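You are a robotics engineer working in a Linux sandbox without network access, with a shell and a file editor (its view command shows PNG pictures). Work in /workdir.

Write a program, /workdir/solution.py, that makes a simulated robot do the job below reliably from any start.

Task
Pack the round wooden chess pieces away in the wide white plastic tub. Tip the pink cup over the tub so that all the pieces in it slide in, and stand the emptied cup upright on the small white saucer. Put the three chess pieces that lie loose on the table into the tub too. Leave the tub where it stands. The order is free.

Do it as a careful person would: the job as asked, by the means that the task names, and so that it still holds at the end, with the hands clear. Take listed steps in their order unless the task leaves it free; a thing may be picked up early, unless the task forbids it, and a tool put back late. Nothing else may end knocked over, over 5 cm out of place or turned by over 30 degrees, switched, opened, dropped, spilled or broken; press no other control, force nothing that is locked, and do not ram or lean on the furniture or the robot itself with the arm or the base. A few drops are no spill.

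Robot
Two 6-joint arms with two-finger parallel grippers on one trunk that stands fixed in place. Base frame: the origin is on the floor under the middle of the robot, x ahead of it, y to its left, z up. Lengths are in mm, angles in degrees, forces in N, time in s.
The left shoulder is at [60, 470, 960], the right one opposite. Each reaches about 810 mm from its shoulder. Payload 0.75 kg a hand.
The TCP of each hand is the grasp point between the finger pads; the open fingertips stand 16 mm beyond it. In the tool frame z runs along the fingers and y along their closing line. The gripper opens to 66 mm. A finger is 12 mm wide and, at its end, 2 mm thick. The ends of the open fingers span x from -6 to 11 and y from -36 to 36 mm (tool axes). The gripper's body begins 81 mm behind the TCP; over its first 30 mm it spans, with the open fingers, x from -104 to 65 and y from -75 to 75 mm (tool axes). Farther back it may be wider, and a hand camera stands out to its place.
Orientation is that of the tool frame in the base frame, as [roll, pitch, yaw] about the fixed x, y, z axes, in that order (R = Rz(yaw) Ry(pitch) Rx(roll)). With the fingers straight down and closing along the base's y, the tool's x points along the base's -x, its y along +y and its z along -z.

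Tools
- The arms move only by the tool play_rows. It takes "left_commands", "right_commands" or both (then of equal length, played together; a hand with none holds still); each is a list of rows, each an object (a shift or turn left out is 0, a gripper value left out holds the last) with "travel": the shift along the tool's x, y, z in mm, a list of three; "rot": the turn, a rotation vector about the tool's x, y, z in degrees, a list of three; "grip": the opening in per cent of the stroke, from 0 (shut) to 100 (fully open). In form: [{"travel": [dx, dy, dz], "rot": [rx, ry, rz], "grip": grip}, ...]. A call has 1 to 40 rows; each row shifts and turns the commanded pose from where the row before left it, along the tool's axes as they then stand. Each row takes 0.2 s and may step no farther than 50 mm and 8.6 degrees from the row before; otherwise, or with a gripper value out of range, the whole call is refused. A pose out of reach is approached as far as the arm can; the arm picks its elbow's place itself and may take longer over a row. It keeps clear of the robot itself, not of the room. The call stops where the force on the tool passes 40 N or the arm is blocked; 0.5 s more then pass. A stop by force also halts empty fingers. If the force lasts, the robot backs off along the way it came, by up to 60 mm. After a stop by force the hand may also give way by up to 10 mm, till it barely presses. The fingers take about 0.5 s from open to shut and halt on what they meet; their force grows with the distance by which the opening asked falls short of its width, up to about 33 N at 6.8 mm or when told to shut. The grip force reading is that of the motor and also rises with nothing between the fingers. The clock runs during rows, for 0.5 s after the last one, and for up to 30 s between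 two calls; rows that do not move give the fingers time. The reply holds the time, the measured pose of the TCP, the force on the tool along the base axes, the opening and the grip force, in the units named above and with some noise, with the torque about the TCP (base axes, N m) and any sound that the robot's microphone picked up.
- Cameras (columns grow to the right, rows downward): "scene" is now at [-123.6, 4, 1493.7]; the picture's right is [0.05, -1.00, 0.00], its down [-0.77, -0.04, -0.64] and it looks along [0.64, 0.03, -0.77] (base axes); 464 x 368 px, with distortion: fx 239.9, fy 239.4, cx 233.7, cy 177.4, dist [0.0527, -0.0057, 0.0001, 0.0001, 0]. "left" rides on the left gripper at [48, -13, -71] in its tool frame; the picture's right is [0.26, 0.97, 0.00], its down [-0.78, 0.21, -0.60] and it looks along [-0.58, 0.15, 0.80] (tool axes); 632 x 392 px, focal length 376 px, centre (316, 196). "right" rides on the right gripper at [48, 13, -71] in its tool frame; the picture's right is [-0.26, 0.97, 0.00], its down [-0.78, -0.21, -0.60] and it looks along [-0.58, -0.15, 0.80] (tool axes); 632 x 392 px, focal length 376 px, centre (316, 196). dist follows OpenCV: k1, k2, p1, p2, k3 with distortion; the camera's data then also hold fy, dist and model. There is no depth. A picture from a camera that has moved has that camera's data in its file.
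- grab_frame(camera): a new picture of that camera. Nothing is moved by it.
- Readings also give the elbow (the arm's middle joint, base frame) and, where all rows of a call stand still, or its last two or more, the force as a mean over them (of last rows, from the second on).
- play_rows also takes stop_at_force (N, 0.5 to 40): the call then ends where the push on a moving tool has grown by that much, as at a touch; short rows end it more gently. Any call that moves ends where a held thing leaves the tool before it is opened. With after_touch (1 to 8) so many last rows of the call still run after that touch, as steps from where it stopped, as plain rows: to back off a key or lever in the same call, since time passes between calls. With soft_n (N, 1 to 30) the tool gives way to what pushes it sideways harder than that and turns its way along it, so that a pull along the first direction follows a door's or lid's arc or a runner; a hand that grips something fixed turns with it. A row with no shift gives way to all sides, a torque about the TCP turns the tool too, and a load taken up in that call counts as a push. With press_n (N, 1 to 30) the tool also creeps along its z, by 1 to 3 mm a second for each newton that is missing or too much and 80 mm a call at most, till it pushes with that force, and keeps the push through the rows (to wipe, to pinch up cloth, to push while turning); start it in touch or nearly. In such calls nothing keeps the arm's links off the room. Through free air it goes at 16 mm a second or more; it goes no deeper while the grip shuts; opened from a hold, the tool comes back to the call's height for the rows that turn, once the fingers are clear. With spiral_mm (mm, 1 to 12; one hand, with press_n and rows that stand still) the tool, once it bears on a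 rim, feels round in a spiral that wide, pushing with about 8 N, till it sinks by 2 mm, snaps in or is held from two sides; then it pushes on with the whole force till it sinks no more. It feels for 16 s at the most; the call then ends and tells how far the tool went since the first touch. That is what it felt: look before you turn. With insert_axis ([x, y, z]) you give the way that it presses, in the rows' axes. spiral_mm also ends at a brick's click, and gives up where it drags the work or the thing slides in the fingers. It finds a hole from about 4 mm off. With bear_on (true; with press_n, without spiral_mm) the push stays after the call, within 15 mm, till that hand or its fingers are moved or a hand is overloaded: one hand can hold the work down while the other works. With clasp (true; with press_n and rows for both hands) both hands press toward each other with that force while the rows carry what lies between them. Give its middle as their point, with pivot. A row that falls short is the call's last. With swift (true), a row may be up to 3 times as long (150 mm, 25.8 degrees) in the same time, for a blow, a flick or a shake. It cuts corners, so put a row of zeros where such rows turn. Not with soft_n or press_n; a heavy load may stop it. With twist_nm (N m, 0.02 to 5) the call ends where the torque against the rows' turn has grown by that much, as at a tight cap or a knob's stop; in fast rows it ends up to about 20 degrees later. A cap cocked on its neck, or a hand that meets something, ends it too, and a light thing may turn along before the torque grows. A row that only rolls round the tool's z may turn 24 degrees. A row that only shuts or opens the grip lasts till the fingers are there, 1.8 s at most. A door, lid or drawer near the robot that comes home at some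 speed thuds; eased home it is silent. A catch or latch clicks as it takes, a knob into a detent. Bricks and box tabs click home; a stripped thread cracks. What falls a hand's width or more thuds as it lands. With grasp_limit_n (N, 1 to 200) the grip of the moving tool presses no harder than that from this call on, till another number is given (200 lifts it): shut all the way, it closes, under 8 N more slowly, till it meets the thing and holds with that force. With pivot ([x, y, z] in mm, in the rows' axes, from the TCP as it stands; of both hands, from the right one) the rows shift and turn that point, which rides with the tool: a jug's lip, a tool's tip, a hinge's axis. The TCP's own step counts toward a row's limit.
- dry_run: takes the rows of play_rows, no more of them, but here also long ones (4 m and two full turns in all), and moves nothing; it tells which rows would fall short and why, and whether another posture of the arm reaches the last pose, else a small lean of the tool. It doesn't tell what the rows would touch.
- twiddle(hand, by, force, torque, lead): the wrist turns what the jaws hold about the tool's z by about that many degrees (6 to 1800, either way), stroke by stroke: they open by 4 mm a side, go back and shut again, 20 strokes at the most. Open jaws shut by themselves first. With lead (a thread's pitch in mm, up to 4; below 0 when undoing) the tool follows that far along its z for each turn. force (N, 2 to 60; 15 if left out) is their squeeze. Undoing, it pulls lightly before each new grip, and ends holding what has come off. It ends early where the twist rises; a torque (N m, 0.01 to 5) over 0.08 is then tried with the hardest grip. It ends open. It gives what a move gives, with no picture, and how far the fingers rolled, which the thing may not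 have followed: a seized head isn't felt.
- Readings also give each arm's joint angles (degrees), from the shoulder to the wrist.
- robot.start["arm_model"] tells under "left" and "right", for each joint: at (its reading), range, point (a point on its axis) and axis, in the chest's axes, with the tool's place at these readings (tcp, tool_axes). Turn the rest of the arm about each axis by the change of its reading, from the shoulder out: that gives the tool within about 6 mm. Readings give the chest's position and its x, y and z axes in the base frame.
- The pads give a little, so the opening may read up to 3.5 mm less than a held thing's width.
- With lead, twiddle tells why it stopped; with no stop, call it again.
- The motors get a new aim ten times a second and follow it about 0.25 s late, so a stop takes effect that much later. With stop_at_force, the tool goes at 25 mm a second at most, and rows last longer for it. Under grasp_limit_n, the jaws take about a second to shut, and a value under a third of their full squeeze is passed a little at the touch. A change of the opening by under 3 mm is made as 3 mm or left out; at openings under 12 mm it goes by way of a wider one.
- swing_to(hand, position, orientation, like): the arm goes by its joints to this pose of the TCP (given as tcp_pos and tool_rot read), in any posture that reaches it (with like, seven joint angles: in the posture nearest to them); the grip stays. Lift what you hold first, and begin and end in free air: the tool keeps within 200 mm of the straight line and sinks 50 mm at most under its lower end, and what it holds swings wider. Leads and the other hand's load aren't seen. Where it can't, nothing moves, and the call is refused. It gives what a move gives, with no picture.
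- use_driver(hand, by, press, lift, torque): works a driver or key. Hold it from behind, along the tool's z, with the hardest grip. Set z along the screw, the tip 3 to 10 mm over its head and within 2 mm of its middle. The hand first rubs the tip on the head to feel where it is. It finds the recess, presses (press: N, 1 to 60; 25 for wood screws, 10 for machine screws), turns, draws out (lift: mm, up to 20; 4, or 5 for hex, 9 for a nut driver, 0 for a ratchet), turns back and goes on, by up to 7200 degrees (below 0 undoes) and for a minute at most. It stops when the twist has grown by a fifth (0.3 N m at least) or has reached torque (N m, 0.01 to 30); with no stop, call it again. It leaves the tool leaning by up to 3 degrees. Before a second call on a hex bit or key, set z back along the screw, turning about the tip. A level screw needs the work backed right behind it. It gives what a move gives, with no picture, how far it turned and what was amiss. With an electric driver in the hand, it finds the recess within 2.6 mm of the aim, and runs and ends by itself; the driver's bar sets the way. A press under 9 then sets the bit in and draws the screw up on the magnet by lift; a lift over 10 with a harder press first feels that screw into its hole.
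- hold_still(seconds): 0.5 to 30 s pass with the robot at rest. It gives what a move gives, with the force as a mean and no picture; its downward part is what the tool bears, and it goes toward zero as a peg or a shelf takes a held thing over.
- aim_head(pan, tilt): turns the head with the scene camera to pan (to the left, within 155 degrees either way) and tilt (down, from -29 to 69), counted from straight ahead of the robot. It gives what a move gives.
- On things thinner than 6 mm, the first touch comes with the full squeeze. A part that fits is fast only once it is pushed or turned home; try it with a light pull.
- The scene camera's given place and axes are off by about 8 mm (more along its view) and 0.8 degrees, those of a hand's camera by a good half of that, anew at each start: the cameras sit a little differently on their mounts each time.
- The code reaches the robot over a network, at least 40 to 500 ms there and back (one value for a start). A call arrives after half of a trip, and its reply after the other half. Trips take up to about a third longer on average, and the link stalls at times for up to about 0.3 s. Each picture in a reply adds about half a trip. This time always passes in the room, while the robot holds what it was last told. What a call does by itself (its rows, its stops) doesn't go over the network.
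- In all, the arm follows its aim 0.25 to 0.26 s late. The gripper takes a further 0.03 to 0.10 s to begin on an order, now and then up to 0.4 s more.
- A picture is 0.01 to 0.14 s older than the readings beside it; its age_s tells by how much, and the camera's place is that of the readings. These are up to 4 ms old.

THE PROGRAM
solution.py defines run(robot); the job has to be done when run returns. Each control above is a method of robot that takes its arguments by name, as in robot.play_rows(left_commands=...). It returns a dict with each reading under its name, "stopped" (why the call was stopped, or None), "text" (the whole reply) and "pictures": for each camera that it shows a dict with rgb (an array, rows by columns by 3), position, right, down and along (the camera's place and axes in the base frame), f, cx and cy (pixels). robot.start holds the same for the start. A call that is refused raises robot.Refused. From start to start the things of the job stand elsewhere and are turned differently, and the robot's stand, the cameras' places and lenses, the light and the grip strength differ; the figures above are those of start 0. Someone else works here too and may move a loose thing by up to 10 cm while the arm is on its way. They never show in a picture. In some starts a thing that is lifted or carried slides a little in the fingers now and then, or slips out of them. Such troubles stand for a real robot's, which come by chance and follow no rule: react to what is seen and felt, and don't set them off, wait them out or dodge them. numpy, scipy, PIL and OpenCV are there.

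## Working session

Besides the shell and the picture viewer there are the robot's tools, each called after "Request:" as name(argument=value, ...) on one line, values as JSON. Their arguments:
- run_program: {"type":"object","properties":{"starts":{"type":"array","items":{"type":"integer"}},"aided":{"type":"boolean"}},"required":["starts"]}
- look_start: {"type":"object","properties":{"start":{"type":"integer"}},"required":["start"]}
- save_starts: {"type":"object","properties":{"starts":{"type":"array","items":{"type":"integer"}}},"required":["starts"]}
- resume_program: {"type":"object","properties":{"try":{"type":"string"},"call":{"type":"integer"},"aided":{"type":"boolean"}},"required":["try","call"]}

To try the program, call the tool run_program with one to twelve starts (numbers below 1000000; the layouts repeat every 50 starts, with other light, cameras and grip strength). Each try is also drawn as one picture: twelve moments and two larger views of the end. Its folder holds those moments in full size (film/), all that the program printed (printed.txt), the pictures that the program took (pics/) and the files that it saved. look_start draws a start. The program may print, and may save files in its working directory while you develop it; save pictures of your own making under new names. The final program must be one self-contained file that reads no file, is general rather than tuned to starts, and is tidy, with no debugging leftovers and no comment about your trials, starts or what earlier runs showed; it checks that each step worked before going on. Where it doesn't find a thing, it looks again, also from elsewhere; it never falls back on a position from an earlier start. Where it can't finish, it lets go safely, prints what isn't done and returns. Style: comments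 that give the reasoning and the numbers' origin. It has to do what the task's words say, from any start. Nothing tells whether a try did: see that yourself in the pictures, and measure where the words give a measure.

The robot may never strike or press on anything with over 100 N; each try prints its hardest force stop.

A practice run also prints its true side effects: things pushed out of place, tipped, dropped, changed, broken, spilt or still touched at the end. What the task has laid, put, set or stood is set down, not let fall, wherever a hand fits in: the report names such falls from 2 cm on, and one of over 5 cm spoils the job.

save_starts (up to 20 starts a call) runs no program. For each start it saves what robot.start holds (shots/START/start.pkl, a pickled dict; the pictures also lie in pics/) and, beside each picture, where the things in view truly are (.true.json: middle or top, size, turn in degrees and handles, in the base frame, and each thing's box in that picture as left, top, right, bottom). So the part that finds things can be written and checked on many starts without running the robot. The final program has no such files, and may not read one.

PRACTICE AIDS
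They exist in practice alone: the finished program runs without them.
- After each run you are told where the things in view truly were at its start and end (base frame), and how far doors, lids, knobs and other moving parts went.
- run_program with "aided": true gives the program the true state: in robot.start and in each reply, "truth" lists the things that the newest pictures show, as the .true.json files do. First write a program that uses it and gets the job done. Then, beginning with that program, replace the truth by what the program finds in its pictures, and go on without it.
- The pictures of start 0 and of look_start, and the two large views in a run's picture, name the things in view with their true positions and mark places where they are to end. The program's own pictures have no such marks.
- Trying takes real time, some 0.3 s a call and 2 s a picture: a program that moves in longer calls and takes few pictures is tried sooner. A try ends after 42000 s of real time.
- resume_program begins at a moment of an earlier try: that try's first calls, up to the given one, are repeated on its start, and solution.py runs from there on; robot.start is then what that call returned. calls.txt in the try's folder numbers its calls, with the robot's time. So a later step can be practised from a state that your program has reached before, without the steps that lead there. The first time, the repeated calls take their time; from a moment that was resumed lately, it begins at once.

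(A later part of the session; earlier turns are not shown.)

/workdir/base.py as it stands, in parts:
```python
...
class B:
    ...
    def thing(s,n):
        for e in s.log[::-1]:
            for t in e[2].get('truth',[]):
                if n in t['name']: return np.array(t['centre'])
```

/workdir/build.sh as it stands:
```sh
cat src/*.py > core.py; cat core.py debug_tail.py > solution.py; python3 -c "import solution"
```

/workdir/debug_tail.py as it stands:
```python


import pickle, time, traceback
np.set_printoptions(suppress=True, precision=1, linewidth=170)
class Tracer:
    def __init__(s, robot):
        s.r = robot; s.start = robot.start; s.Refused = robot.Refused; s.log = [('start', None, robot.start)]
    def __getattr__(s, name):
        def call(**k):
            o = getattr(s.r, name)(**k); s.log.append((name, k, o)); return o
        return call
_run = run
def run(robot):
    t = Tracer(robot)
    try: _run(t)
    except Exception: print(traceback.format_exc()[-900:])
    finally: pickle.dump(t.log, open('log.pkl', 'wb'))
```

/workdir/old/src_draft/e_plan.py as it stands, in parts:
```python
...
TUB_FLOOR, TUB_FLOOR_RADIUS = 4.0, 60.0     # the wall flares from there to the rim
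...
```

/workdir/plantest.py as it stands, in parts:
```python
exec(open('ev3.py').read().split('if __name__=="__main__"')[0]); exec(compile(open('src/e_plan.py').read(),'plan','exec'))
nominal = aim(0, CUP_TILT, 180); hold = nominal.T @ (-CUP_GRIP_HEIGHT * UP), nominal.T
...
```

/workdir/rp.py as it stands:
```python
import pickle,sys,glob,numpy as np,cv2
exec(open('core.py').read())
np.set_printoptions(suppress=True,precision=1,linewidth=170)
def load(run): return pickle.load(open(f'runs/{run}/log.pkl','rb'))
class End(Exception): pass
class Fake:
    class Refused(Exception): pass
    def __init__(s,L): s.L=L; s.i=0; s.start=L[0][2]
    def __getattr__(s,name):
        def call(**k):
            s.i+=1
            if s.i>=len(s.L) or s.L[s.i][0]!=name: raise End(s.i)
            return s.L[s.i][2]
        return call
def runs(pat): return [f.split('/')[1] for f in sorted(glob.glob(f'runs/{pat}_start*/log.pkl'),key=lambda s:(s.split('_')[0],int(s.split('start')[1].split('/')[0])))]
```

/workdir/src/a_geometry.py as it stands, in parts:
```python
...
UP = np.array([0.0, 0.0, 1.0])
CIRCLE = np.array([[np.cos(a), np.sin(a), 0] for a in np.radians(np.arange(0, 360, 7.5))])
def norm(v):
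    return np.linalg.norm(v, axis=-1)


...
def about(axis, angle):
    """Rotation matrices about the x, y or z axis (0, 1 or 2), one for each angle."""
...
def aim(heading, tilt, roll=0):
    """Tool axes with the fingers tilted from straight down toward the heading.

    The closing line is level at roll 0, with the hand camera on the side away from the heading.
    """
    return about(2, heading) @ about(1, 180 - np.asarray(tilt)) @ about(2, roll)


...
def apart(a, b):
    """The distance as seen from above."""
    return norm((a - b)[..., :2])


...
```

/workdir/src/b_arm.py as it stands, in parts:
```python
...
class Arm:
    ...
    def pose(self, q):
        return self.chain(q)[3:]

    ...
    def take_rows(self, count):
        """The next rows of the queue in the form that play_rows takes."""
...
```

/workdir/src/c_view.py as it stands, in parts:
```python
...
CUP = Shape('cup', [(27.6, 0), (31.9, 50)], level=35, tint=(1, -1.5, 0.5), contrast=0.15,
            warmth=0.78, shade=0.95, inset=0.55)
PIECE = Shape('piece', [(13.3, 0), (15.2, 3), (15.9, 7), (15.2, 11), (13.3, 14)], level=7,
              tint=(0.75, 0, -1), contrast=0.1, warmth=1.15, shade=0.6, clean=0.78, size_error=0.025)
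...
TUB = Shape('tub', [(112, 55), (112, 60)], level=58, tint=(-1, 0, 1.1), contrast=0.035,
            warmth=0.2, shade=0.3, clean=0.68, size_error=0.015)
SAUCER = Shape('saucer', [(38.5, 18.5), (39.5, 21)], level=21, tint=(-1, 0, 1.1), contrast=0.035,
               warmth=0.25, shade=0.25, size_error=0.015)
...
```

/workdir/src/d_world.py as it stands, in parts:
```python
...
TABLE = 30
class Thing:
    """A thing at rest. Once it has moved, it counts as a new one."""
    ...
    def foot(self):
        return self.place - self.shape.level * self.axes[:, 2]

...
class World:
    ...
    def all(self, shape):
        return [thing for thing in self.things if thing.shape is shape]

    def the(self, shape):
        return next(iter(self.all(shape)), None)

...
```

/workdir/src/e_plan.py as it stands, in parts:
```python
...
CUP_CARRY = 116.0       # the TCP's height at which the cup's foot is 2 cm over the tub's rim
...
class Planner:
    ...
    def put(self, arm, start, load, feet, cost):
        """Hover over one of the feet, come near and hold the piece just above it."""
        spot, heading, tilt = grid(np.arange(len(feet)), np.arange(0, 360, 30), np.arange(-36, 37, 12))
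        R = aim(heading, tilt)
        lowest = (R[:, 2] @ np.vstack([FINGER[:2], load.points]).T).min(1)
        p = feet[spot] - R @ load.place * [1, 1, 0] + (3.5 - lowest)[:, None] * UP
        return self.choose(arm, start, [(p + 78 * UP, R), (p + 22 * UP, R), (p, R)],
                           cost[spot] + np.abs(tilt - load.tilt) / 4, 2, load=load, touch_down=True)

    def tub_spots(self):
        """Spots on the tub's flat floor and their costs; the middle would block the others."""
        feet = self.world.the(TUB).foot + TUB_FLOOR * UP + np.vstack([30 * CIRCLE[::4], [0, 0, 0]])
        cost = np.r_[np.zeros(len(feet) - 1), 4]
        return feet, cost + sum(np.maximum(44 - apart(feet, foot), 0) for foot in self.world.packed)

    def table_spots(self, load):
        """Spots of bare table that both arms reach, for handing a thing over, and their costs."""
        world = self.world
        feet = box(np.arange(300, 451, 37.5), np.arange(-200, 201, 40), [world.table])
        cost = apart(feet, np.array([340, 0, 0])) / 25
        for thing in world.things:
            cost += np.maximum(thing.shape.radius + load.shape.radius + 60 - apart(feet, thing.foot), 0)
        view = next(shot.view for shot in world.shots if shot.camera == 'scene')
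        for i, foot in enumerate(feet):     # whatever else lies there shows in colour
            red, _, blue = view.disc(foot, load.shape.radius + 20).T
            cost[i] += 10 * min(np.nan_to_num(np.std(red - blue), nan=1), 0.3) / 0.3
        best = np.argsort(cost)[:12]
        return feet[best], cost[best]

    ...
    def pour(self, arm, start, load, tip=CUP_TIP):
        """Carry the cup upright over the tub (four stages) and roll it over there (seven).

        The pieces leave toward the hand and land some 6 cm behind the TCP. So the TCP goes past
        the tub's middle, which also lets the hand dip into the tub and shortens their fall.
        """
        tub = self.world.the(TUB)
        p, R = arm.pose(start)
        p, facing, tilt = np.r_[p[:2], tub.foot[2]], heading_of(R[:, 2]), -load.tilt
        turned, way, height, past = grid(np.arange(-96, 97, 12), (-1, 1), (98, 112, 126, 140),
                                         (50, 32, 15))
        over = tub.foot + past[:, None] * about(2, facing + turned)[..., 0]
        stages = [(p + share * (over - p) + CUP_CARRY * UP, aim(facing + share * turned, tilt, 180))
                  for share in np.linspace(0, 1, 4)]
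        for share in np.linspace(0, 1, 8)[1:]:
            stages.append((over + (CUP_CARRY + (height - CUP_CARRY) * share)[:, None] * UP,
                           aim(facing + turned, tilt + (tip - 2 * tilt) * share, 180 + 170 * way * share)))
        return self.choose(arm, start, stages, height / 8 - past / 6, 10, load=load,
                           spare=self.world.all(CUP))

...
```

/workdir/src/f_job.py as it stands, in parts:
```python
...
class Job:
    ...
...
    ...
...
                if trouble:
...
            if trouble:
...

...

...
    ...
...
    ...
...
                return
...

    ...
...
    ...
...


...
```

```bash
        self.searched = False       # whether the whole table was searched for pieces in vain
        self.failed_grips = []
        self.pours = 0
        self.tipped = False         # whether the last pour is yet to be found wanting
        self.emptied = False
        shots = [self.world.prepare(camera, robot.start['pictures'][camera])
                 for camera in ('scene', 'left', 'right')]
        for see in (self.world.see_vessels, self.world.see_pieces):
            for shot in shots:
                see(shot)

    # Moving. Rows are queued and played only when a reading or picture is needed, in few calls.

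    def other(self, arm):
        return self.arms[arm is self.arms[0]]

    def holder(self):
        return next((arm for arm in self.arms if arm.load), None)

    def travel(self, arm, q, pace=None):
        """Queue a clear route; an empty hand opens on the way."""
        for via in self.plan.route(arm, arm.goal, q):
            arm.move(via, pace or (CARRY if arm.load else FREE), None if arm.load else 100)

    def park(self, arm):
        if not (arm.load or beside(arm.goal, self.plan.rest(arm))):
            self.travel(arm, self.plan.rest(arm))

    def use(self, arm):
        self.active = arm
        self.park(self.other(arm))

    def give_way(self):
        """Let the working arm wait for as many rows as the other needs to get out of its way."""
        arm = self.active
        middles = []
        for each in (arm, self.other(arm)):
            p, R = each.pose(np.array([each.joints] + [row.joints for row in each.queue]))
            middles.append(p - 100 * R[..., 2])
        mine, theirs = middles
        need = min(230, norm(mine[0] - theirs[0]) - 5)      # two hands' widths
        rows = np.arange(len(mine) + len(theirs))
        for wait in range(len(theirs)):
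            if norm(mine.take(rows - wait, 0, mode='clip') - theirs.take(rows, 0, mode='clip')).min() > need:
                break
        if arm.queue:
            arm.queue[:0] = [Row(arm.command, None, arm.joints)] * wait

    def play(self, **options):
        """Play all queued rows, and check that they ran and that the hands kept their loads."""
        self.give_way()
        while any(arm.queue for arm in self.arms):
            count = min(max(len(arm.queue) for arm in self.arms), 40)
            commands = {arm.name + '_commands': arm.take_rows(count) for arm in self.arms if arm.queue}
            if any(norm(row['travel']) > 49.9 or norm(row['rot']) > 8.55
                   for rows in commands.values() for row in rows):
                options['swift'] = True
            reply = self.robot.play_rows(**commands, **options)
            trouble = reply['stopped'] or next((key for key in reply if 'out of reach' in key), None)
            for arm in self.arms:
                arm.take_reading(reply)
                if trouble:
                    arm.drop_rows(reply['stopped'])
                if arm.load and arm.width < arm.load.width - 7:
                    trouble = f'the {arm.load.shape.name} slipped out of the {arm.name} hand'
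                    self.world.lost_at[arm.load.shape] = np.r_[arm.pose(arm.joints)[0][:2], self.world.table]
                    arm.load, arm.queue = None, []
                elif arm.load and arm.width > letting_go(arm.load) - 3:
                    arm.load = None
            if trouble:
                raise Stopped(trouble)

    def recover(self):
        """After a stop, free the fingers of an empty hand and draw back from the table."""
        for arm in self.arms:
            p, R = arm.pose(arm.goal)
            if not arm.load and arm.width < OPEN - 1:
                arm.stay(100)
            if p[2] < self.world.table + 100:
                arm.move(arm.shifted(arm.goal, 50 * unit(UP - R[:, 2] * (arm.load is None))), GENTLE)

    def grip(self, arm, thing, width, **options):
        """Shut the fingers, and tell whether they hold a thing of about that width."""
        arm.stay()
        arm.stay(0)
        self.play(**options)
        if abs(arm.width - width) > 6:
            arm.stay(100)
            return False
        arm.load = Load(thing, *arm.pose(arm.joints), arm.width)
        self.world.forget(thing)
        return True

    # Looking

    def look(self, camera):
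        self.play()
        shot = self.world.prepare(camera, self.robot.grab_frame(camera=camera)['pictures'][camera])
        self.world.see_vessels(shot)
        self.world.see_pieces(shot)
        return shot

    def viewpoints(self, hint):
        """Bring one camera after another to bear, from the quickest look to a sweep of the table."""
        spots = box((300, 470, 640), (-300, -100, 100, 300), [self.world.table])
        yield 'scene'
        if hint is not None:
            spots = spots[np.argsort(apart(spots, hint))]
            yield from self.point_at(hint)
        for arm in self.arms:
            self.park(arm)
        yield from ('scene', 'left', 'right')
        for spot in spots:
            yield from self.point_at(spot)

    def point_at(self, target):
        plan = cheapest(self.plan.look_at(arm, target) for arm in self.arms)
        if plan:
            self.use(plan.arm)
            self.travel(plan.arm, plan.path[0])
            yield plan.arm.name

    def find(self, shape):
        """The tub, cup or saucer, searched for if its place isn't known."""
        cameras = self.viewpoints(self.world.lost_at.get(shape))
        while not self.world.the(shape):
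            camera = next(cameras, None)
            if camera is None:
                raise CannotGoOn(f'the {shape.name} is nowhere to be seen')
            self.look(camera)
        return self.world.the(shape)

    def find_piece(self):
        """Search for a missing piece; one that slipped out of the hand may be in the tub."""
        hint, tub = self.world.lost_at.get(PIECE), self.world.the(TUB)
        for camera in self.viewpoints(hint):
            self.put_away = max(self.put_away, self.look(camera).packed)
            if self.world.all(PIECE) or self.put_away >= LOOSE_PIECES:
                return
        self.searched = True

    def approach(self, thing, plan_for):
        """Go to the first stage of a plan for a thing and look, till it is seen to lie still.

        Someone may be moving it, so it has to be where it was at the look before.
        Gives the thing and the plan for it, or None if either is lost.
        """
        still = False
        for _ in range(10):
            plan = plan_for(thing)
            if not plan:
                break
            arm, before = plan.arm, thing.place
            self.use(arm)
            if not beside(arm.goal, plan.path[0]) or arm.width < OPEN - 1:
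                self.travel(arm, plan.path[0])
            elif still:
                return thing, plan
            found = min(self.look(arm.name).things(thing.shape), default=None,
                        key=lambda seen: apart(seen.place, before))
            if not found or apart(found.place, before) > 130:
                self.world.forget(thing)
                break
            still, thing = found is thing and apart(found.place, before) < 6, found
        return None, None

    # The loose pieces

    def pieces_step(self):
        """Do the next step with the loose pieces; False if there is none."""
        if self.holder():
            self.put_piece(self.holder())
        elif self.world.all(PIECE):
            self.pick_piece()
        elif self.put_away < LOOSE_PIECES and not self.searched:
            self.find_piece()
        else:
            return False
        return True

    def pick_piece(self):
        self.find(TUB)
        pick = partial(self.plan.pick, avoid=self.failed_grips)
        options = []
        for arm in self.arms:
            plans = {piece: plan for piece in self.world.all(PIECE) if (plan := pick(arm, piece))}
            if plans:
                piece = min(plans, key=lambda piece: plans[piece].cost)
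                cost, _, path = plans[piece]
                load = Load(piece, *arm.pose(path[-1]), PIECE_WIDTH)
                put = self.plan.put(arm, path[0], load, *self.plan.tub_spots())
                options.append((cost + (min(put.cost, HAND_OVER) if put else 2 * HAND_OVER), arm, piece))
        if not options:
            raise CannotGoOn('no hand gets at the loose pieces')
        _, arm, piece = min(options, key=lambda option: option[0])
        piece, plan = self.approach(piece, partial(pick, arm))
        if piece:
            hover, near, grasp = plan.path
            arm.move(near, CARRY)
            arm.move(grasp, GENTLE)
            if self.grip(arm, piece, PIECE_WIDTH):
                self.failed_grips = []
                arm.move(arm.shifted(near, 20 * UP), CARRY)
            else:
                self.failed_grips.append(arm.pose(grasp)[1][:, 1])
                arm.move(hover, CARRY)

    def put_piece(self, arm, aside=False):
        """Set the piece down in the tub, or else on the table where the other arm reaches it."""
        load, world = arm.load, self.world
        spots = partial(self.plan.table_spots, load) if aside else self.plan.tub_spots
        for looked in (False, True):
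            plan = self.plan.put(arm, arm.goal, load, *spots())
            if not plan and aside:
                raise CannotGoOn('there is no free spot for a piece')
            if not plan:
                return self.put_piece(arm, aside=True)
            if not beside(arm.goal, plan.path[0]):
                self.travel(arm, plan.path[0])
            if not looked:
                self.look(arm.name)
        above, near, down = plan.path
        arm.move(near, CARRY)
        arm.move(down, GENTLE)
        arm.stay()
        arm.stay(100 * letting_go(load) / OPEN)
        self.play()
        p, R = arm.pose(arm.joints)
        foot = np.r_[(p + R @ load.place)[:2], world.table]
        if aside:
            Thing(world, PIECE, foot + PIECE.level * UP)
        else:
            world.packed.append(foot + TUB_FLOOR * UP)
            self.put_away += 1
        arm.load = None
        arm.move(near, GENTLE)
        arm.move(above, CARRY)

    # The cup

    def cup_stands(self):
        """Whether the cup was seen from close by to stand upright in the saucer's bowl."""
        cup, saucer = self.world.the(CUP), self.world.the(SAUCER)
        return bool(cup and saucer and cup.seen_closely_by and apart(cup.foot, saucer.foot) < 12
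                    and cup.axes[2, 2] > np.cos(np.radians(7)))

    def cup_step(self):
        """Do the next step with the cup; False if there is none."""
        arm = self.holder()
        if arm and self.tipped:
            self.stand_cup(arm)
        elif arm:
            self.pour(arm)
        elif not (self.tipped and self.cup_stands()):
            self.take_cup()
        else:
            return False
        return True

    def cup_options(self, cup, tilt):
        """For each arm and side: the cost of the whole errand, and how to take and stand the cup."""
        for arm in self.arms:
            for side in (-1, 1):
                take = partial(self.plan.take_cup, arm, tilt=tilt, side=side)
                plan = take(cup)
                if not plan:
                    continue
                cost, load = plan.cost, Load(cup, *arm.pose(plan.path[1]), CUP_WIDTH)
                if not self.tipped:
                    plan = self.plan.pour(arm, plan.path[-1], load)
                    cost += plan.cost if plan else 10 * HAND_OVER
                stand = plan and self.plan.stand(arm, plan.path[min(6, len(plan.path) - 1)], load,
                                                 *self.plan.saucer_spot())
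                yield cost + (stand.cost if stand else 5 * HAND_OVER), take, stand

    def take_cup(self):
        saucer, _, cup = self.find(SAUCER), self.find(TUB), self.find(CUP)
        options = []
        for tilt in CUP_TILTS:
            if not any(stand for _, _, stand in options):
                options += self.cup_options(cup, tilt)
        if not options:
            raise CannotGoOn('no hand gets at the cup')
        _, take, stand = min(options, key=lambda option: option[0])
        if stand and stand.arm.name not in saucer.seen_closely_by and apart(cup.foot, saucer.foot) > 60:
            # The held cup will hide the saucer. So look at it now, in the posture in which the
            # cup will be set down, for the arm's errors are then the same.
            arm, place = stand.arm, saucer.place
            if not self.approach(saucer, lambda seen: Plan(0, arm, [
                    arm.shifted(stand.path[-1], seen.place - place)]))[0]:
                return
        cup, plan = self.approach(self.find(CUP), take)
        if cup and not (self.tipped and self.cup_stands()):
            before, grasp, lifted = plan.path
            plan.arm.move(grasp, GENTLE)
            if self.grip(plan.arm, cup, CUP_WIDTH, grasp_limit_n=CUP_FORCE):
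                plan.arm.move(lifted, GENTLE)
            else:
                plan.arm.move(before, GENTLE)

    def pour(self, arm):
        tip = CUP_TIP + 12 * min(self.pours, 1)     # steeper for what stayed behind
        for looked in (False, True):
            plan = (self.plan.pour(arm, arm.goal, arm.load, tip)
                    or self.plan.pour(arm, arm.goal, arm.load))
            if not plan:
                return self.stand_cup(arm, aside=True)
            for q in plan.path[3:4] if beside(arm.goal, plan.path[3]) else plan.path[:4]:
                arm.move(q, CARRY)
            if not looked:
                self.world.see_hold(self.look(arm.name))
        for q in plan.path[4:]:
            arm.move(q, CARRY)
        for _ in range(3):      # the arm trails by a row, and the pieces slide out within two
            arm.stay()
        for q in plan.path[-3:5:-2]:    # back till the cup would keep what it may still hold
            arm.move(q, FREE)
        self.pours += 1
        self.tipped = True

    def stand_cup(self, arm, aside=False):
        """Stand the cup on the saucer, or else on the table where the other arm reaches it."""
        load, world = arm.load, self.world
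        spots = partial(self.plan.table_spots, load) if aside else self.plan.saucer_spot
        for looked in (False, True):
            plan = self.plan.stand(arm, arm.goal, load, *spots())
            if not plan and aside:
                raise CannotGoOn('there is no free spot for the cup')
            if not plan:
                return self.stand_cup(arm, aside=True)
            if not beside(arm.goal, plan.path[0]):
                self.travel(arm, plan.path[0])
            if not looked:
                if not (aside or self.look(self.other(arm).name).things(SAUCER)):
                    self.look('scene')      # the saucer may have been moved meanwhile
                self.emptied = world.see_hold(self.look(arm.name))
                if self.tipped and not self.emptied and self.pours < 3:
                    self.tipped = False
                    return None
        _, near, down, back, clear = plan.path
        arm.move(near, GENTLE)
        self.play()
        arm.move(down, GENTLE, creep=True)
        arm.stay()
        arm.stay(100)
        arm.move(back, GENTLE)
        arm.move(clear, CARRY)
        self.look(arm.name)
        return None

    # The whole

    def persist(self, step, most):
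        """Repeat a step till it has nothing left to do, drawing back after each stop."""
        for _ in range(most):
            try:
                if not step():
                    return
            except Stopped as why:
                print('Stopped:', why)
                self.recover()
            except CannotGoOn as why:
                print('Stuck:', why)
                return

    def let_go(self):
        """Set down what a hand still holds; False if there is nothing."""
        arm = self.holder()
        if arm:
            (self.put_piece if arm.load.shape is PIECE else self.stand_cup)(arm, aside=True)
        return bool(arm)

    def look_over(self):
        """With the hands clear, look for anything that has fallen or been moved."""
        for arm in self.arms:
            self.park(arm)
        self.look('scene')
        self.look(self.active.name)

    def undone(self):
        missing = max(LOOSE_PIECES - self.put_away, len(self.world.all(PIECE)))
        return [text for text, is_so in (
            (f'{missing} loose piece(s) not in the tub', missing > 0),
            ('the cup is not seen to be emptied', not self.emptied),
            ('the cup is not seen to stand upright on the saucer', not self.cup_stands())) if is_so]


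def run(robot):
    job = Job(robot)
    for _ in range(3):
        for step, most in ((job.pieces_step, 20), (job.let_go, 3), (job.cup_step, 14),
                           (job.let_go, 3), (job.look_over, 3)):
            job.persist(step, most)
        if not job.undone():
            print('Done.')
            return
    print('Not done:', '; '.join(job.undone()))
E
sh build.sh; cat ev3.py | head -30
```

```text
exec(open('ev1.py').read().split("if __name__")[0])
import json
def shot_truth(s):
    T={}
    for f in glob.glob(f'shots/{s}/pics/*.true.json')+glob.glob(f'shots/{s}/*.true.json'):
        d=json.load(open(f)); d=d if isinstance(d,list) else d.get('things',d.get('truth'))
        for t in d: T[t['name']]=t
    return [(None,None,{'truth':[dict(name=n,centre=t.get('centre',t.get('middle'))) for n,t in T.items()]})]
def logs():
    for s in [1,3,7,8,10,12,20,23]:
        L=load(f'005_start{s}'); yield s,L,truth(L)
    for s in range(30):
        yield s,[('start',None,pickle.load(open(f'shots/{s}/start.pkl','rb')))],truth(shot_truth(s))
def replay(L,W,arms):
    st=L[0][2]
    shots=[W.prepare(c,st['pictures'][c]) for c in ('scene','left','right')]
    for sh in shots: W.see_vessels(sh)
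    for sh in shots: W.see_pieces(sh)
    for i,(n,k,o) in enumerate(L[1:],1):
        if 'left_tcp_pos' in o:
            for a in arms.values(): a.take_reading(o)
        if n=='grab_frame':
            c=k['camera']; sh=W.prepare(c,o['pictures'][c]); W.see_vessels(sh); W.see_pieces(sh)
if __name__=="__main__":
  F=[]
  for s,L,T in logs():
    st=L[0][2]; arms={h:Arm(h,st) for h in ('left','right')}; W=World(arms); sight=W.sight
    def mysight(shot,shape):
        out=[]
        for new in sight(shot,shape):
```

```bash
cd /workdir && python3 - <<'E'
s=open('src/f_job.py').read()
s=s.replace('''                    trouble = f'the {arm.load.shape.name} slipped out of the {arm.name} hand'
                    self.world.lost_at[arm.load.shape] = np.r_[arm.pose(arm.joints)[0][:2], self.world.table]
                    arm.load, arm.queue = None, []
''','''                    trouble = self.note_slip(arm)
''')
s=s.replace('''    def recover(self):''','''    def note_slip(self, arm):
        shape, below = arm.load.shape, np.r_[arm.pose(arm.joints)[0][:2], self.world.table]
        arm.load, arm.queue = None, []
        self.world.lost_at[shape] = below
        if shape is PIECE and apart(below, self.world.the(TUB).foot) < TUB.radius - 2 * PIECE.radius:
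            self.put_away += 1      # well within the rim; the last look round would show if not
        return f'the {shape.name} slipped out of the {arm.name} hand'

    def recover(self):''')
s=s.replace('''        hint, tub = self.world.lost_at.get(PIECE), self.world.the(TUB)
        for camera in self.viewpoints(hint):''','''        for camera in self.viewpoints(self.world.lost_at.get(PIECE)):''')
open('src/f_job.py','w').write(s)
E
sh build.sh
cat > kin.py <<'E'
exec(open('rp.py').read())
import json,time
def layout(s):
    T={}
    for f in glob.glob(f'shots/{s}/pics/*.true.json'):
        d=json.load(open(f))
        for t in (d if isinstance(d,list) else d.get('things')): T[t['name']]=np.array(t['centre'])
    cup=T['plastic cup']
    return [(TUB,T['coconut basin']),(CUP,cup),(SAUCER,T['dipping dish'])]+[(PIECE,c) for n,c in T.items() if 'chess' in n and apart(c,cup)>25]
class R0: pass
class FShot:
    packed=0
    def __init__(s,W): s.W=W
    def things(s,shape): return s.W.all(shape)
class KJob(Job):
    def __init__(s,st,T):
        r=R0(); r.start=st; Job.__init__(s,r); W=s.world; W.things=[]; W.x[TABLE]=0
        for sh,c in T: Thing(W,sh,np.r_[c[:2],W.table+sh.level])
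        s.t=0; s.note=[]; s.calls=0; s.looks=0; s.hands=999; s.tilt=0; s.minq5=99
        W.see_hold=lambda shot:s.tipped
    def play(s,**o):
        s.give_way()
        if not any(a.queue for a in s.arms): return
        n=max(len(a.queue) for a in s.arms); s.t+=0.2*n+0.9; s.calls+=1
        mids=[]
        for a in s.arms:
            Q=np.array([a.joints]+[r.joints for r in a.queue]); p,R=a.pose(Q); mids.append((p-100*R[...,2]).take(np.arange(n+1),0,mode='clip'))
            rd=Q-a.offset
            if (rd<a.limits[0]).any() or (rd>a.limits[1]).any() or not np.isfinite(rd).all(): s.note.append('LIMIT')
            s.minq5=min(s.minq5,rd[:,4].min())
            if a.load and a.load.shape is CUP and not s.tipped: s.tilt=max(s.tilt,np.degrees(np.arccos(np.clip((R@a.load.axes[:,2])[:,2].min(),-1,1))))
            if a.load and a.load.shape is CUP and s.tipped and not getattr(s,'pp',0):
                s.pp=1; i=(R@a.load.axes[:,2])[:,2].argmin(); tub=s.world.the(TUB); s.note.append('pour h%d past%d'%(p[i,2]-s.world.table,apart(p[i],tub.foot)))
            for r in a.queue:
                if r.grip==0: a.width=58 if s.mode=='cup' else 30
                elif r.grip is not None:
                    a.width=r.grip*.66
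                    if a.load:
                        pp,RR=a.pose(r.joints)
                        if a.load.shape is CUP: Thing(s.world,CUP,pp+RR@a.load.place-3*UP)
                        s.note.append('%s:%s%s t%d'%(a.name[0],a.load.shape.name[0],'' if a.load.shape is CUP or apart(pp,s.world.the(TUB).foot)<60 else '(aside %d,%d)'%tuple(pp[:2]),np.degrees(np.arccos(-RR[2,2]))+.5)); a.load=None
            if a.queue:
                rows=a.take_rows(len(a.queue)); a.read=Q[-1]-a.offset
                for r in rows:
                    if norm(r['travel'])>149 or norm(r['rot'])>25.7: s.note.append('ROWLONG')
        s.hands=min(s.hands,norm(mids[0]-mids[1]).min())
    def grip(s,arm,thing,width,**o):
        s.mode=thing.shape.name; s.t+=0.5; return Job.grip(s,arm,thing,width,**o)
    def look(s,cam):
        s.play(); s.t+=0.6; s.looks+=1
        for a in s.arms:
            if a.name==cam:
                for t in s.world.things:
                    if norm(a.pose(a.joints)[0]-t.place)<180: t.seen_closely_by.add(cam)
        return FShot(s.world)
def trial(st,T,name):
    t0=time.process_time(); J=KJob(st,T)
    for step,most in ((J.pieces_step,20),(J.let_go,3),(J.cup_step,14),(J.let_go,3),(J.look_over,3)): J.persist(step,most)
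    print(name,'t%.0f cpu%.1f c%d l%d hands%d tilt%d q5 %d'%(J.t,time.process_time()-t0,J.calls,J.looks,J.hands,J.tilt,J.minq5),' '.join(J.note),J.undone() or '')
    return J
if __name__=='__main__':
    for s in (map(int,sys.argv[1:]) if sys.argv[1:] else range(30)):
        trial(pickle.load(open(f'shots/{s}/start.pkl','rb')),layout(s),s)
E
python3 kin.py
```

```text
0 t58 cpu0.4 c20 l14 hands244 tilt1 q5 37 r:p t12 r:p t24 l:p t12 pour h97 past49 l:c t46 
1 t62 cpu0.3 c20 l14 hands271 tilt1 q5 22 r:p t24 r:p t24 r:p t36 pour h112 past32 l:c t46 
2 t58 cpu0.4 c20 l14 hands263 tilt1 q5 31 l:p t12 l:p t24 l:p t24 pour h98 past50 l:c t46 
3 t60 cpu0.4 c20 l14 hands227 tilt2 q5 27 r:p t24 l:p t24 l:p t36 pour h97 past50 l:c t46 
4 t68 cpu0.4 c24 l16 hands268 tilt1 q5 35 l:p t24 l:p t24 r:p(aside 339,1) t0 l:p t24 pour h98 past49 l:c t46 
5 t70 cpu0.4 c24 l16 hands315 tilt0 q5 17 r:p t24 r:p t24 r:p t36 l:c t36 pour h97 past49 r:c t46 
6 t68 cpu0.4 c24 l16 hands239 tilt1 q5 29 l:p t12 l:p t36 r:p(aside 338,-37) t0 l:p t24 pour h97 past50 l:c t46 
7 t60 cpu0.4 c20 l14 hands253 tilt1 q5 31 r:p t12 r:p t12 r:p t24 pour h98 past49 l:c t46 
8 t74 cpu0.4 c24 l16 hands221 tilt2 q5 18 l:p t24 r:p t24 r:p(aside 338,-2) t0 l:p t36 pour h97 past49 l:c t46 
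9 t67 cpu0.4 c23 l15 hands269 tilt1 q5 31 l:p t24 l:p t24 r:p(aside 336,2) t0 l:p t36 pour h97 past50 l:c t46 
10 t61 cpu0.4 c20 l14 hands335 tilt1 q5 33 r:p t24 r:p t24 r:p t36 pour h98 past50 l:c t46 
11 t62 cpu0.4 c20 l14 hands235 tilt1 q5 13 r:p t24 r:p t36 l:p t36 pour h126 past15 l:c t46 
12 t64 cpu0.3 c20 l14 hands238 tilt0 q5 29 l:p t24 l:p t24 l:p t36 pour h98 past49 r:c t46 
13 t58 cpu0.4 c20 l14 hands222 tilt1 q5 32 r:p t24 r:p t24 r:p t24 pour h125 past14 l:c t46 
14 t65 cpu0.4 c23 l15 hands263 tilt1 q5 34 l:p t12 l:p t24 r:p(aside 302,-38) t0 l:p t24 pour h97 past50 l:c t46 
15 t57 cpu0.4 c19 l13 hands282 tilt0 q5 32 l:p t12 l:p t24 r:p t24 pour h97 past49 l:c t46 
16 t59 cpu0.3 c20 l14 hands300 tilt2 q5 22 r:p t24 r:p t24 r:p t36 pour h125 past14 l:c t46 
17 t57 cpu0.4 c19 l13 hands309 tilt0 q5 22 l:p t24 r:p t36 r:p t24 pour h98 past50 l:c t46 
18 t61 cpu0.4 c20 l14 hands273 tilt2 q5 12 r:p t12 r:p t24 r:p t24 pour h111 past31 l:c t46 
19 t68 cpu0.4 c24 l16 hands253 tilt1 q5 35 l:p t24 l:p t24 r:p(aside 339,1) t0 l:p t36 pour h97 past50 l:c t46 
20 t58 cpu0.4 c20 l14 hands264 tilt0 q5 11 r:p t0 r:p t24 r:p t12 pour h98 past50 r:c t46 
21 t60 cpu0.4 c19 l13 hands334 tilt0 q5 22 l:p t24 l:p t36 r:p t36 pour h97 past50 l:c t46 
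22 t70 cpu0.4 c24 l16 hands232 tilt1 q5 28 l:p t12 l:p t36 r:p(aside 335,-1) t0 l:p t24 pour h98 past49 l:c t46 
23 t66 cpu0.4 c23 l15 hands175 tilt2 q5 26 l:p t24 l:p t36 r:p(aside 337,-37) t0 l:p t24 pour h97 past50 l:c t46 
24 t76 cpu0.4 c25 l17 hands424 tilt0 q5 23 r:p t24 r:p t24 r:p t36 l:c t36 pour h98 past50 r:c t46 
25 t130 cpu0.7 c53 l31 hands263 tilt2 q5 23 r:p t36 r:p t36 r:p(aside 302,-83) t12 r:p(aside 301,-82) t0 r:p(aside 301,-82) t0 r:p(aside 301,-82) t0 r:p(aside 301,-82) t0 r:p(aside 301,-82) t0 r:p(aside 301,-82) t0 r:p(aside 301,-82) t0 l:c t46 pour h112 past15 l:c t54 ['1 loose piece(s) not in the tub']
26 t126 cpu0.7 c52 l30 hands337 tilt2 q5 23 r:p t24 r:p t36 r:p(aside 412,-46) t24 r:p(aside 414,-41) t0 r:p(aside 414,-41) t0 r:p(aside 414,-41) t0 r:p(aside 414,-41) t0 r:p(aside 414,-41) t0 r:p(aside 414,-41) t0 r:p(aside 414,-41) t0 l:c t36 pour h97 past49 r:c t46 ['1 loose piece(s) not in the tub']
27 t65 cpu0.3 c20 l14 hands287 tilt2 q5 32 l:p t24 r:p t24 r:p t36 pour h111 past32 l:c t46 
28 t59 cpu0.3 c19 l13 hands268 tilt0 q5 30 l:p t24 l:p t36 r:p t36 pour h98 past49 l:c t46 
29 t59 cpu0.3 c20 l14 hands279 tilt1 q5 29 l:p t12 l:p t24 r:p t36 pour h98 past50 l:c t46 
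```

```bash
cd /workdir && python3 - <<'E'
s=open('src/e_plan.py').read()
a=s.index('    def tub_spots'); b=s.index('    def table_spots')
s=s[:a]+'''    def tub_spots(self):
        """Spots on the tub's flat floor, or at a pinch on a piece there, and their costs.

        An arm that is stretched out has to tilt its hand, which then fits in at few spots only.
        """
        packed = self.world.packed
        rings = np.vstack([30 * CIRCLE[::4], 18 * CIRCLE[2::4], [0, 0, 0]])
        feet = self.world.the(TUB).foot + TUB_FLOOR * UP + rings
        cost = (30 - norm(rings)) / 8       # a piece in the middle would be in the way of the others
        cost += sum(np.maximum(44 - apart(feet, foot), 0) / 2 for foot in packed)
        return (np.vstack([feet] + [foot + PIECE.height * UP for foot in packed]),
                np.r_[cost, [12] * len(packed)])

'''+s[b:]
s=s.replace("np.arange(0, 360, 30), np.arange(-36, 37, 12))","np.arange(0, 360, 20), np.arange(-24, 43, 6))")
s=s.replace('''        over = tub.foot + past[:, None] * about(2, facing + turned)[..., 0]
        stages = [(p + share * (over - p) + CUP_CARRY * UP, aim(facing + share * turned, tilt, 180))
                  for share in np.linspace(0, 1, 4)]
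        for share in np.linspace(0, 1, 8)[1:]:
            stages.append((over + (CUP_CARRY + (height - CUP_CARRY) * share)[:, None] * UP,
                           aim(facing + turned, tilt + (tip - 2 * tilt) * share, 180 + 170 * way * share)))
''','''        ahead = about(2, facing + turned)[..., 0]
        last = tub.foot + past[:, None] * ahead + height[:, None] * UP
        first = tub.foot + (past[:, None] - 50) * ahead + CUP_CARRY * UP    # the wrist stays put
        stages = [(p + share * (first - p), aim(facing + share * turned, tilt, 180))
                  for share in np.linspace(0, 1, 4)]
        stages += [(first + share * (last - first),
                    aim(facing + turned, tilt + (tip - 2 * tilt) * share, 180 + 170 * way * share))
                   for share in np.linspace(0, 1, 8)[1:]]
''')
s=s.replace("np.r_[p[:2], tub.foot[2]], heading_of","np.r_[p[:2], tub.foot[2] + CUP_CARRY], heading_of")
open('src/e_plan.py','w').write(s)
E
sh build.sh; python3 kin.py; grep -l -i melt -r runs/*/ 2>/dev/null | head; grep -h -i -o ".\{80\}melt.\{80\}" -r runs/*/*.txt notes* 2>/dev/null | head -3
```

```text
0 t58 cpu0.9 c20 l14 hands244 tilt1 q5 31 r:p t12 r:p t18 r:p t18 pour h98 past49 l:c t46 
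1 t60 cpu0.8 c20 l14 hands271 tilt2 q5 11 r:p t24 r:p t24 r:p t42 pour h111 past49 l:c t46 
2 t57 cpu0.8 c20 l14 hands263 tilt0 q5 31 l:p t6 l:p t18 l:p t36 pour h98 past50 l:c t46 
3 t59 cpu0.8 c20 l14 hands227 tilt1 q5 34 r:p t24 l:p t18 r:p t30 pour h97 past50 l:c t46 
4 t58 cpu0.8 c20 l14 hands292 tilt1 q5 27 l:p t18 l:p t24 r:p t30 pour h97 past50 l:c t46 
5 t58 cpu0.7 c20 l14 hands315 tilt1 q5 25 r:p t24 r:p t24 r:p t36 pour h139 past14 l:c t46 
6 t68 cpu0.9 c24 l16 hands239 tilt1 q5 29 l:p t12 l:p t24 r:p(aside 339,-38) t0 l:p t30 pour h97 past50 l:c t46 
7 t59 cpu0.8 c20 l14 hands253 tilt1 q5 38 r:p t12 r:p t18 r:p t18 pour h97 past50 l:c t46 
8 t60 cpu0.7 c20 l14 hands221 tilt1 q5 28 l:p t18 r:p t24 r:p t24 pour h98 past49 l:c t46 
runs/004_start3/log.pkl
runs/005_start1/log.pkl
runs/005_start20/log.pkl
runs/005_start23/log.pkl
runs/005_start8/log.pkl
runs/009_start1/log.pkl
runs/009_start13/log.pkl
runs/009_start16/pics/017_right.png
runs/009_start8/pics/020_left.png/workdir/kin.py:41: RuntimeWarning: invalid value encountered in arccos
  s.note.append('%s:%s%s t%d'%(a.name[0],a.load.shape.name[0],'' if a.load.shape is CUP or apart(pp,s.world.the(TUB).foot)<60 else '(aside %d,%d)'%tuple(pp[:2]),np.degrees(np.arccos(-RR[2,2]))+.5)); a.load=None
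Traceback (most recent call last):
  File "/workdir/kin.py", line 63, in <module>
    trial(pickle.load(open(f'shots/{s}/start.pkl','rb')),layout(s),s)
    ~~~~~^^^^^^^^^^^^^^^^^^^^^^^^^^^^^^^^^^^^^^^^^^^^^^^^^^^^^^^^^^^^
  File "/workdir/kin.py", line 58, in trial
    for step,most in ((J.pieces_step,20),(J.let_go,3),(J.cup_step,14),(J.let_go,3),(J.look_over,3)): J.persist(step,most)
                                                                                                     ~~~~~~~~~^^^^^^^^^^^
  File "<string>", line 1431, in persist
  File "<string>", line 1246, in pieces_step
  File "<string>", line 1291, in put_piece
  File "<string>", line 1301, in put_piece
  File "/workdir/kin.py", line 41, in play
    s.note.append('%s:%s%s t%d'%(a.name[0],a.load.shape.name[0],'' if a.load.shape is CUP or apart(pp,s.world.the(TUB).foot)<60 else '(aside %d,%d)'%tuple(pp[:2]),np.degrees(np.arccos(-RR[2,2]))+.5)); a.load=None
                  ~~~~~~~~~~~~~^~~~~~~~~~~~~~~~~~~~~~~~~~~~~~~~~~~~~~~~~~~~~~~~~~~~~~~~~~~~~~~~~~~~~~~~~~~~~~~~~~~~~~~~~~~~~~~~~~~~~~~~~~~~~~~~~~~~~~~~~~~~~~~~~~~~~~~~~~~~~~~~~~~~~~~~~~~~~~~~~~~~~~~
ValueError: cannot convert float NaN to integer
```

```bash
cd /workdir && sed -i 's/np.arccos(-RR\[2,2\])/np.arccos(min(1,-RR[2,2]))/' kin.py && python3 kin.py $(seq 9 29); wc -l src/*.py
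```

```text
9 t67 cpu0.9 c23 l15 hands269 tilt1 q5 35 l:p t24 l:p t24 r:p(aside 335,1) t0 l:p t36 pour h112 past50 l:c t46 
10 t58 cpu0.7 c19 l13 hands316 tilt0 q5 23 l:p t6 r:p t24 r:p t42 pour h98 past50 l:c t46 
11 t58 cpu0.7 c20 l14 hands235 tilt1 q5 26 r:p t30 r:p t30 r:p t30 pour h139 past50 l:c t46 
12 t60 cpu0.6 c20 l14 hands238 tilt0 q5 29 l:p t12 l:p t18 l:p t24 pour h98 past50 r:c t46 
13 t59 cpu0.7 c20 l14 hands222 tilt2 q5 18 r:p t18 r:p t30 r:p t24 pour h126 past49 l:c t46 
14 t65 cpu0.9 c23 l15 hands264 tilt0 q5 34 l:p t12 l:p t24 r:p(aside 302,-39) t0 l:p t18 pour h97 past50 l:c t46 
15 t57 cpu0.7 c19 l13 hands282 tilt0 q5 32 l:p t6 l:p t18 r:p t24 pour h97 past49 l:c t46 
16 t58 cpu0.7 c20 l14 hands300 tilt2 q5 22 r:p t24 r:p t24 r:p t36 pour h111 past32 l:c t46 
17 t58 cpu0.8 c19 l13 hands242 tilt1 q5 29 r:p t18 r:p t24 l:p t30 pour h97 past49 l:c t46 
18 t58 cpu0.7 c20 l14 hands273 tilt2 q5 21 r:p t12 r:p t18 r:p t24 pour h125 past49 l:c t46 
19 t57 cpu0.8 c20 l14 hands253 tilt1 q5 26 l:p t24 l:p t24 r:p t36 pour h98 past50 l:c t46 
20 t58 cpu0.8 c20 l14 hands264 tilt1 q5 27 r:p t6 r:p t18 r:p t6 pour h97 past50 l:c t46 
21 t57 cpu0.8 c19 l13 hands338 tilt0 q5 23 l:p t18 l:p t24 r:p t36 pour h97 past49 l:c t46 
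22 t70 cpu1.0 c24 l16 hands232 tilt0 q5 30 l:p t12 l:p t36 r:p(aside 335,-1) t0 l:p t24 pour h97 past50 l:c t46 
23 t65 cpu1.0 c23 l15 hands175 tilt1 q5 31 l:p t24 l:p t36 r:p(aside 337,-37) t0 l:p t18 pour h111 past50 l:c t46 
24 t60 cpu0.7 c20 l14 hands377 tilt1 q5 26 r:p t18 r:p t24 r:p t36 pour h139 past15 l:c t46 
25 t58 cpu0.8 c20 l14 hands263 tilt1 q5 26 r:p t30 r:p t30 r:p t30 pour h139 past31 l:c t46 
26 t71 cpu1.0 c24 l16 hands337 tilt0 q5 24 r:p t24 r:p t30 r:p t36 l:c t36 pour h111 past50 r:c t46 
27 t60 cpu0.8 c20 l14 hands287 tilt2 q5 28 l:p t24 r:p t24 r:p t24 pour h125 past49 l:c t46 
28 t59 cpu0.9 c19 l13 hands267 tilt1 q5 28 l:p t18 r:p t18 l:p t30 pour h98 past49 l:c t46 
29 t56 cpu0.9 c20 l14 hands274 tilt0 q5 31 l:p t12 l:p t24 r:p t36 pour h98 past50 l:c t46 
   87 src/a_geometry.py
  201 src/b_arm.py
  235 src/c_view.py
  309 src/d_world.py
  213 src/e_plan.py
  426 src/f_job.py
 1471 total
```

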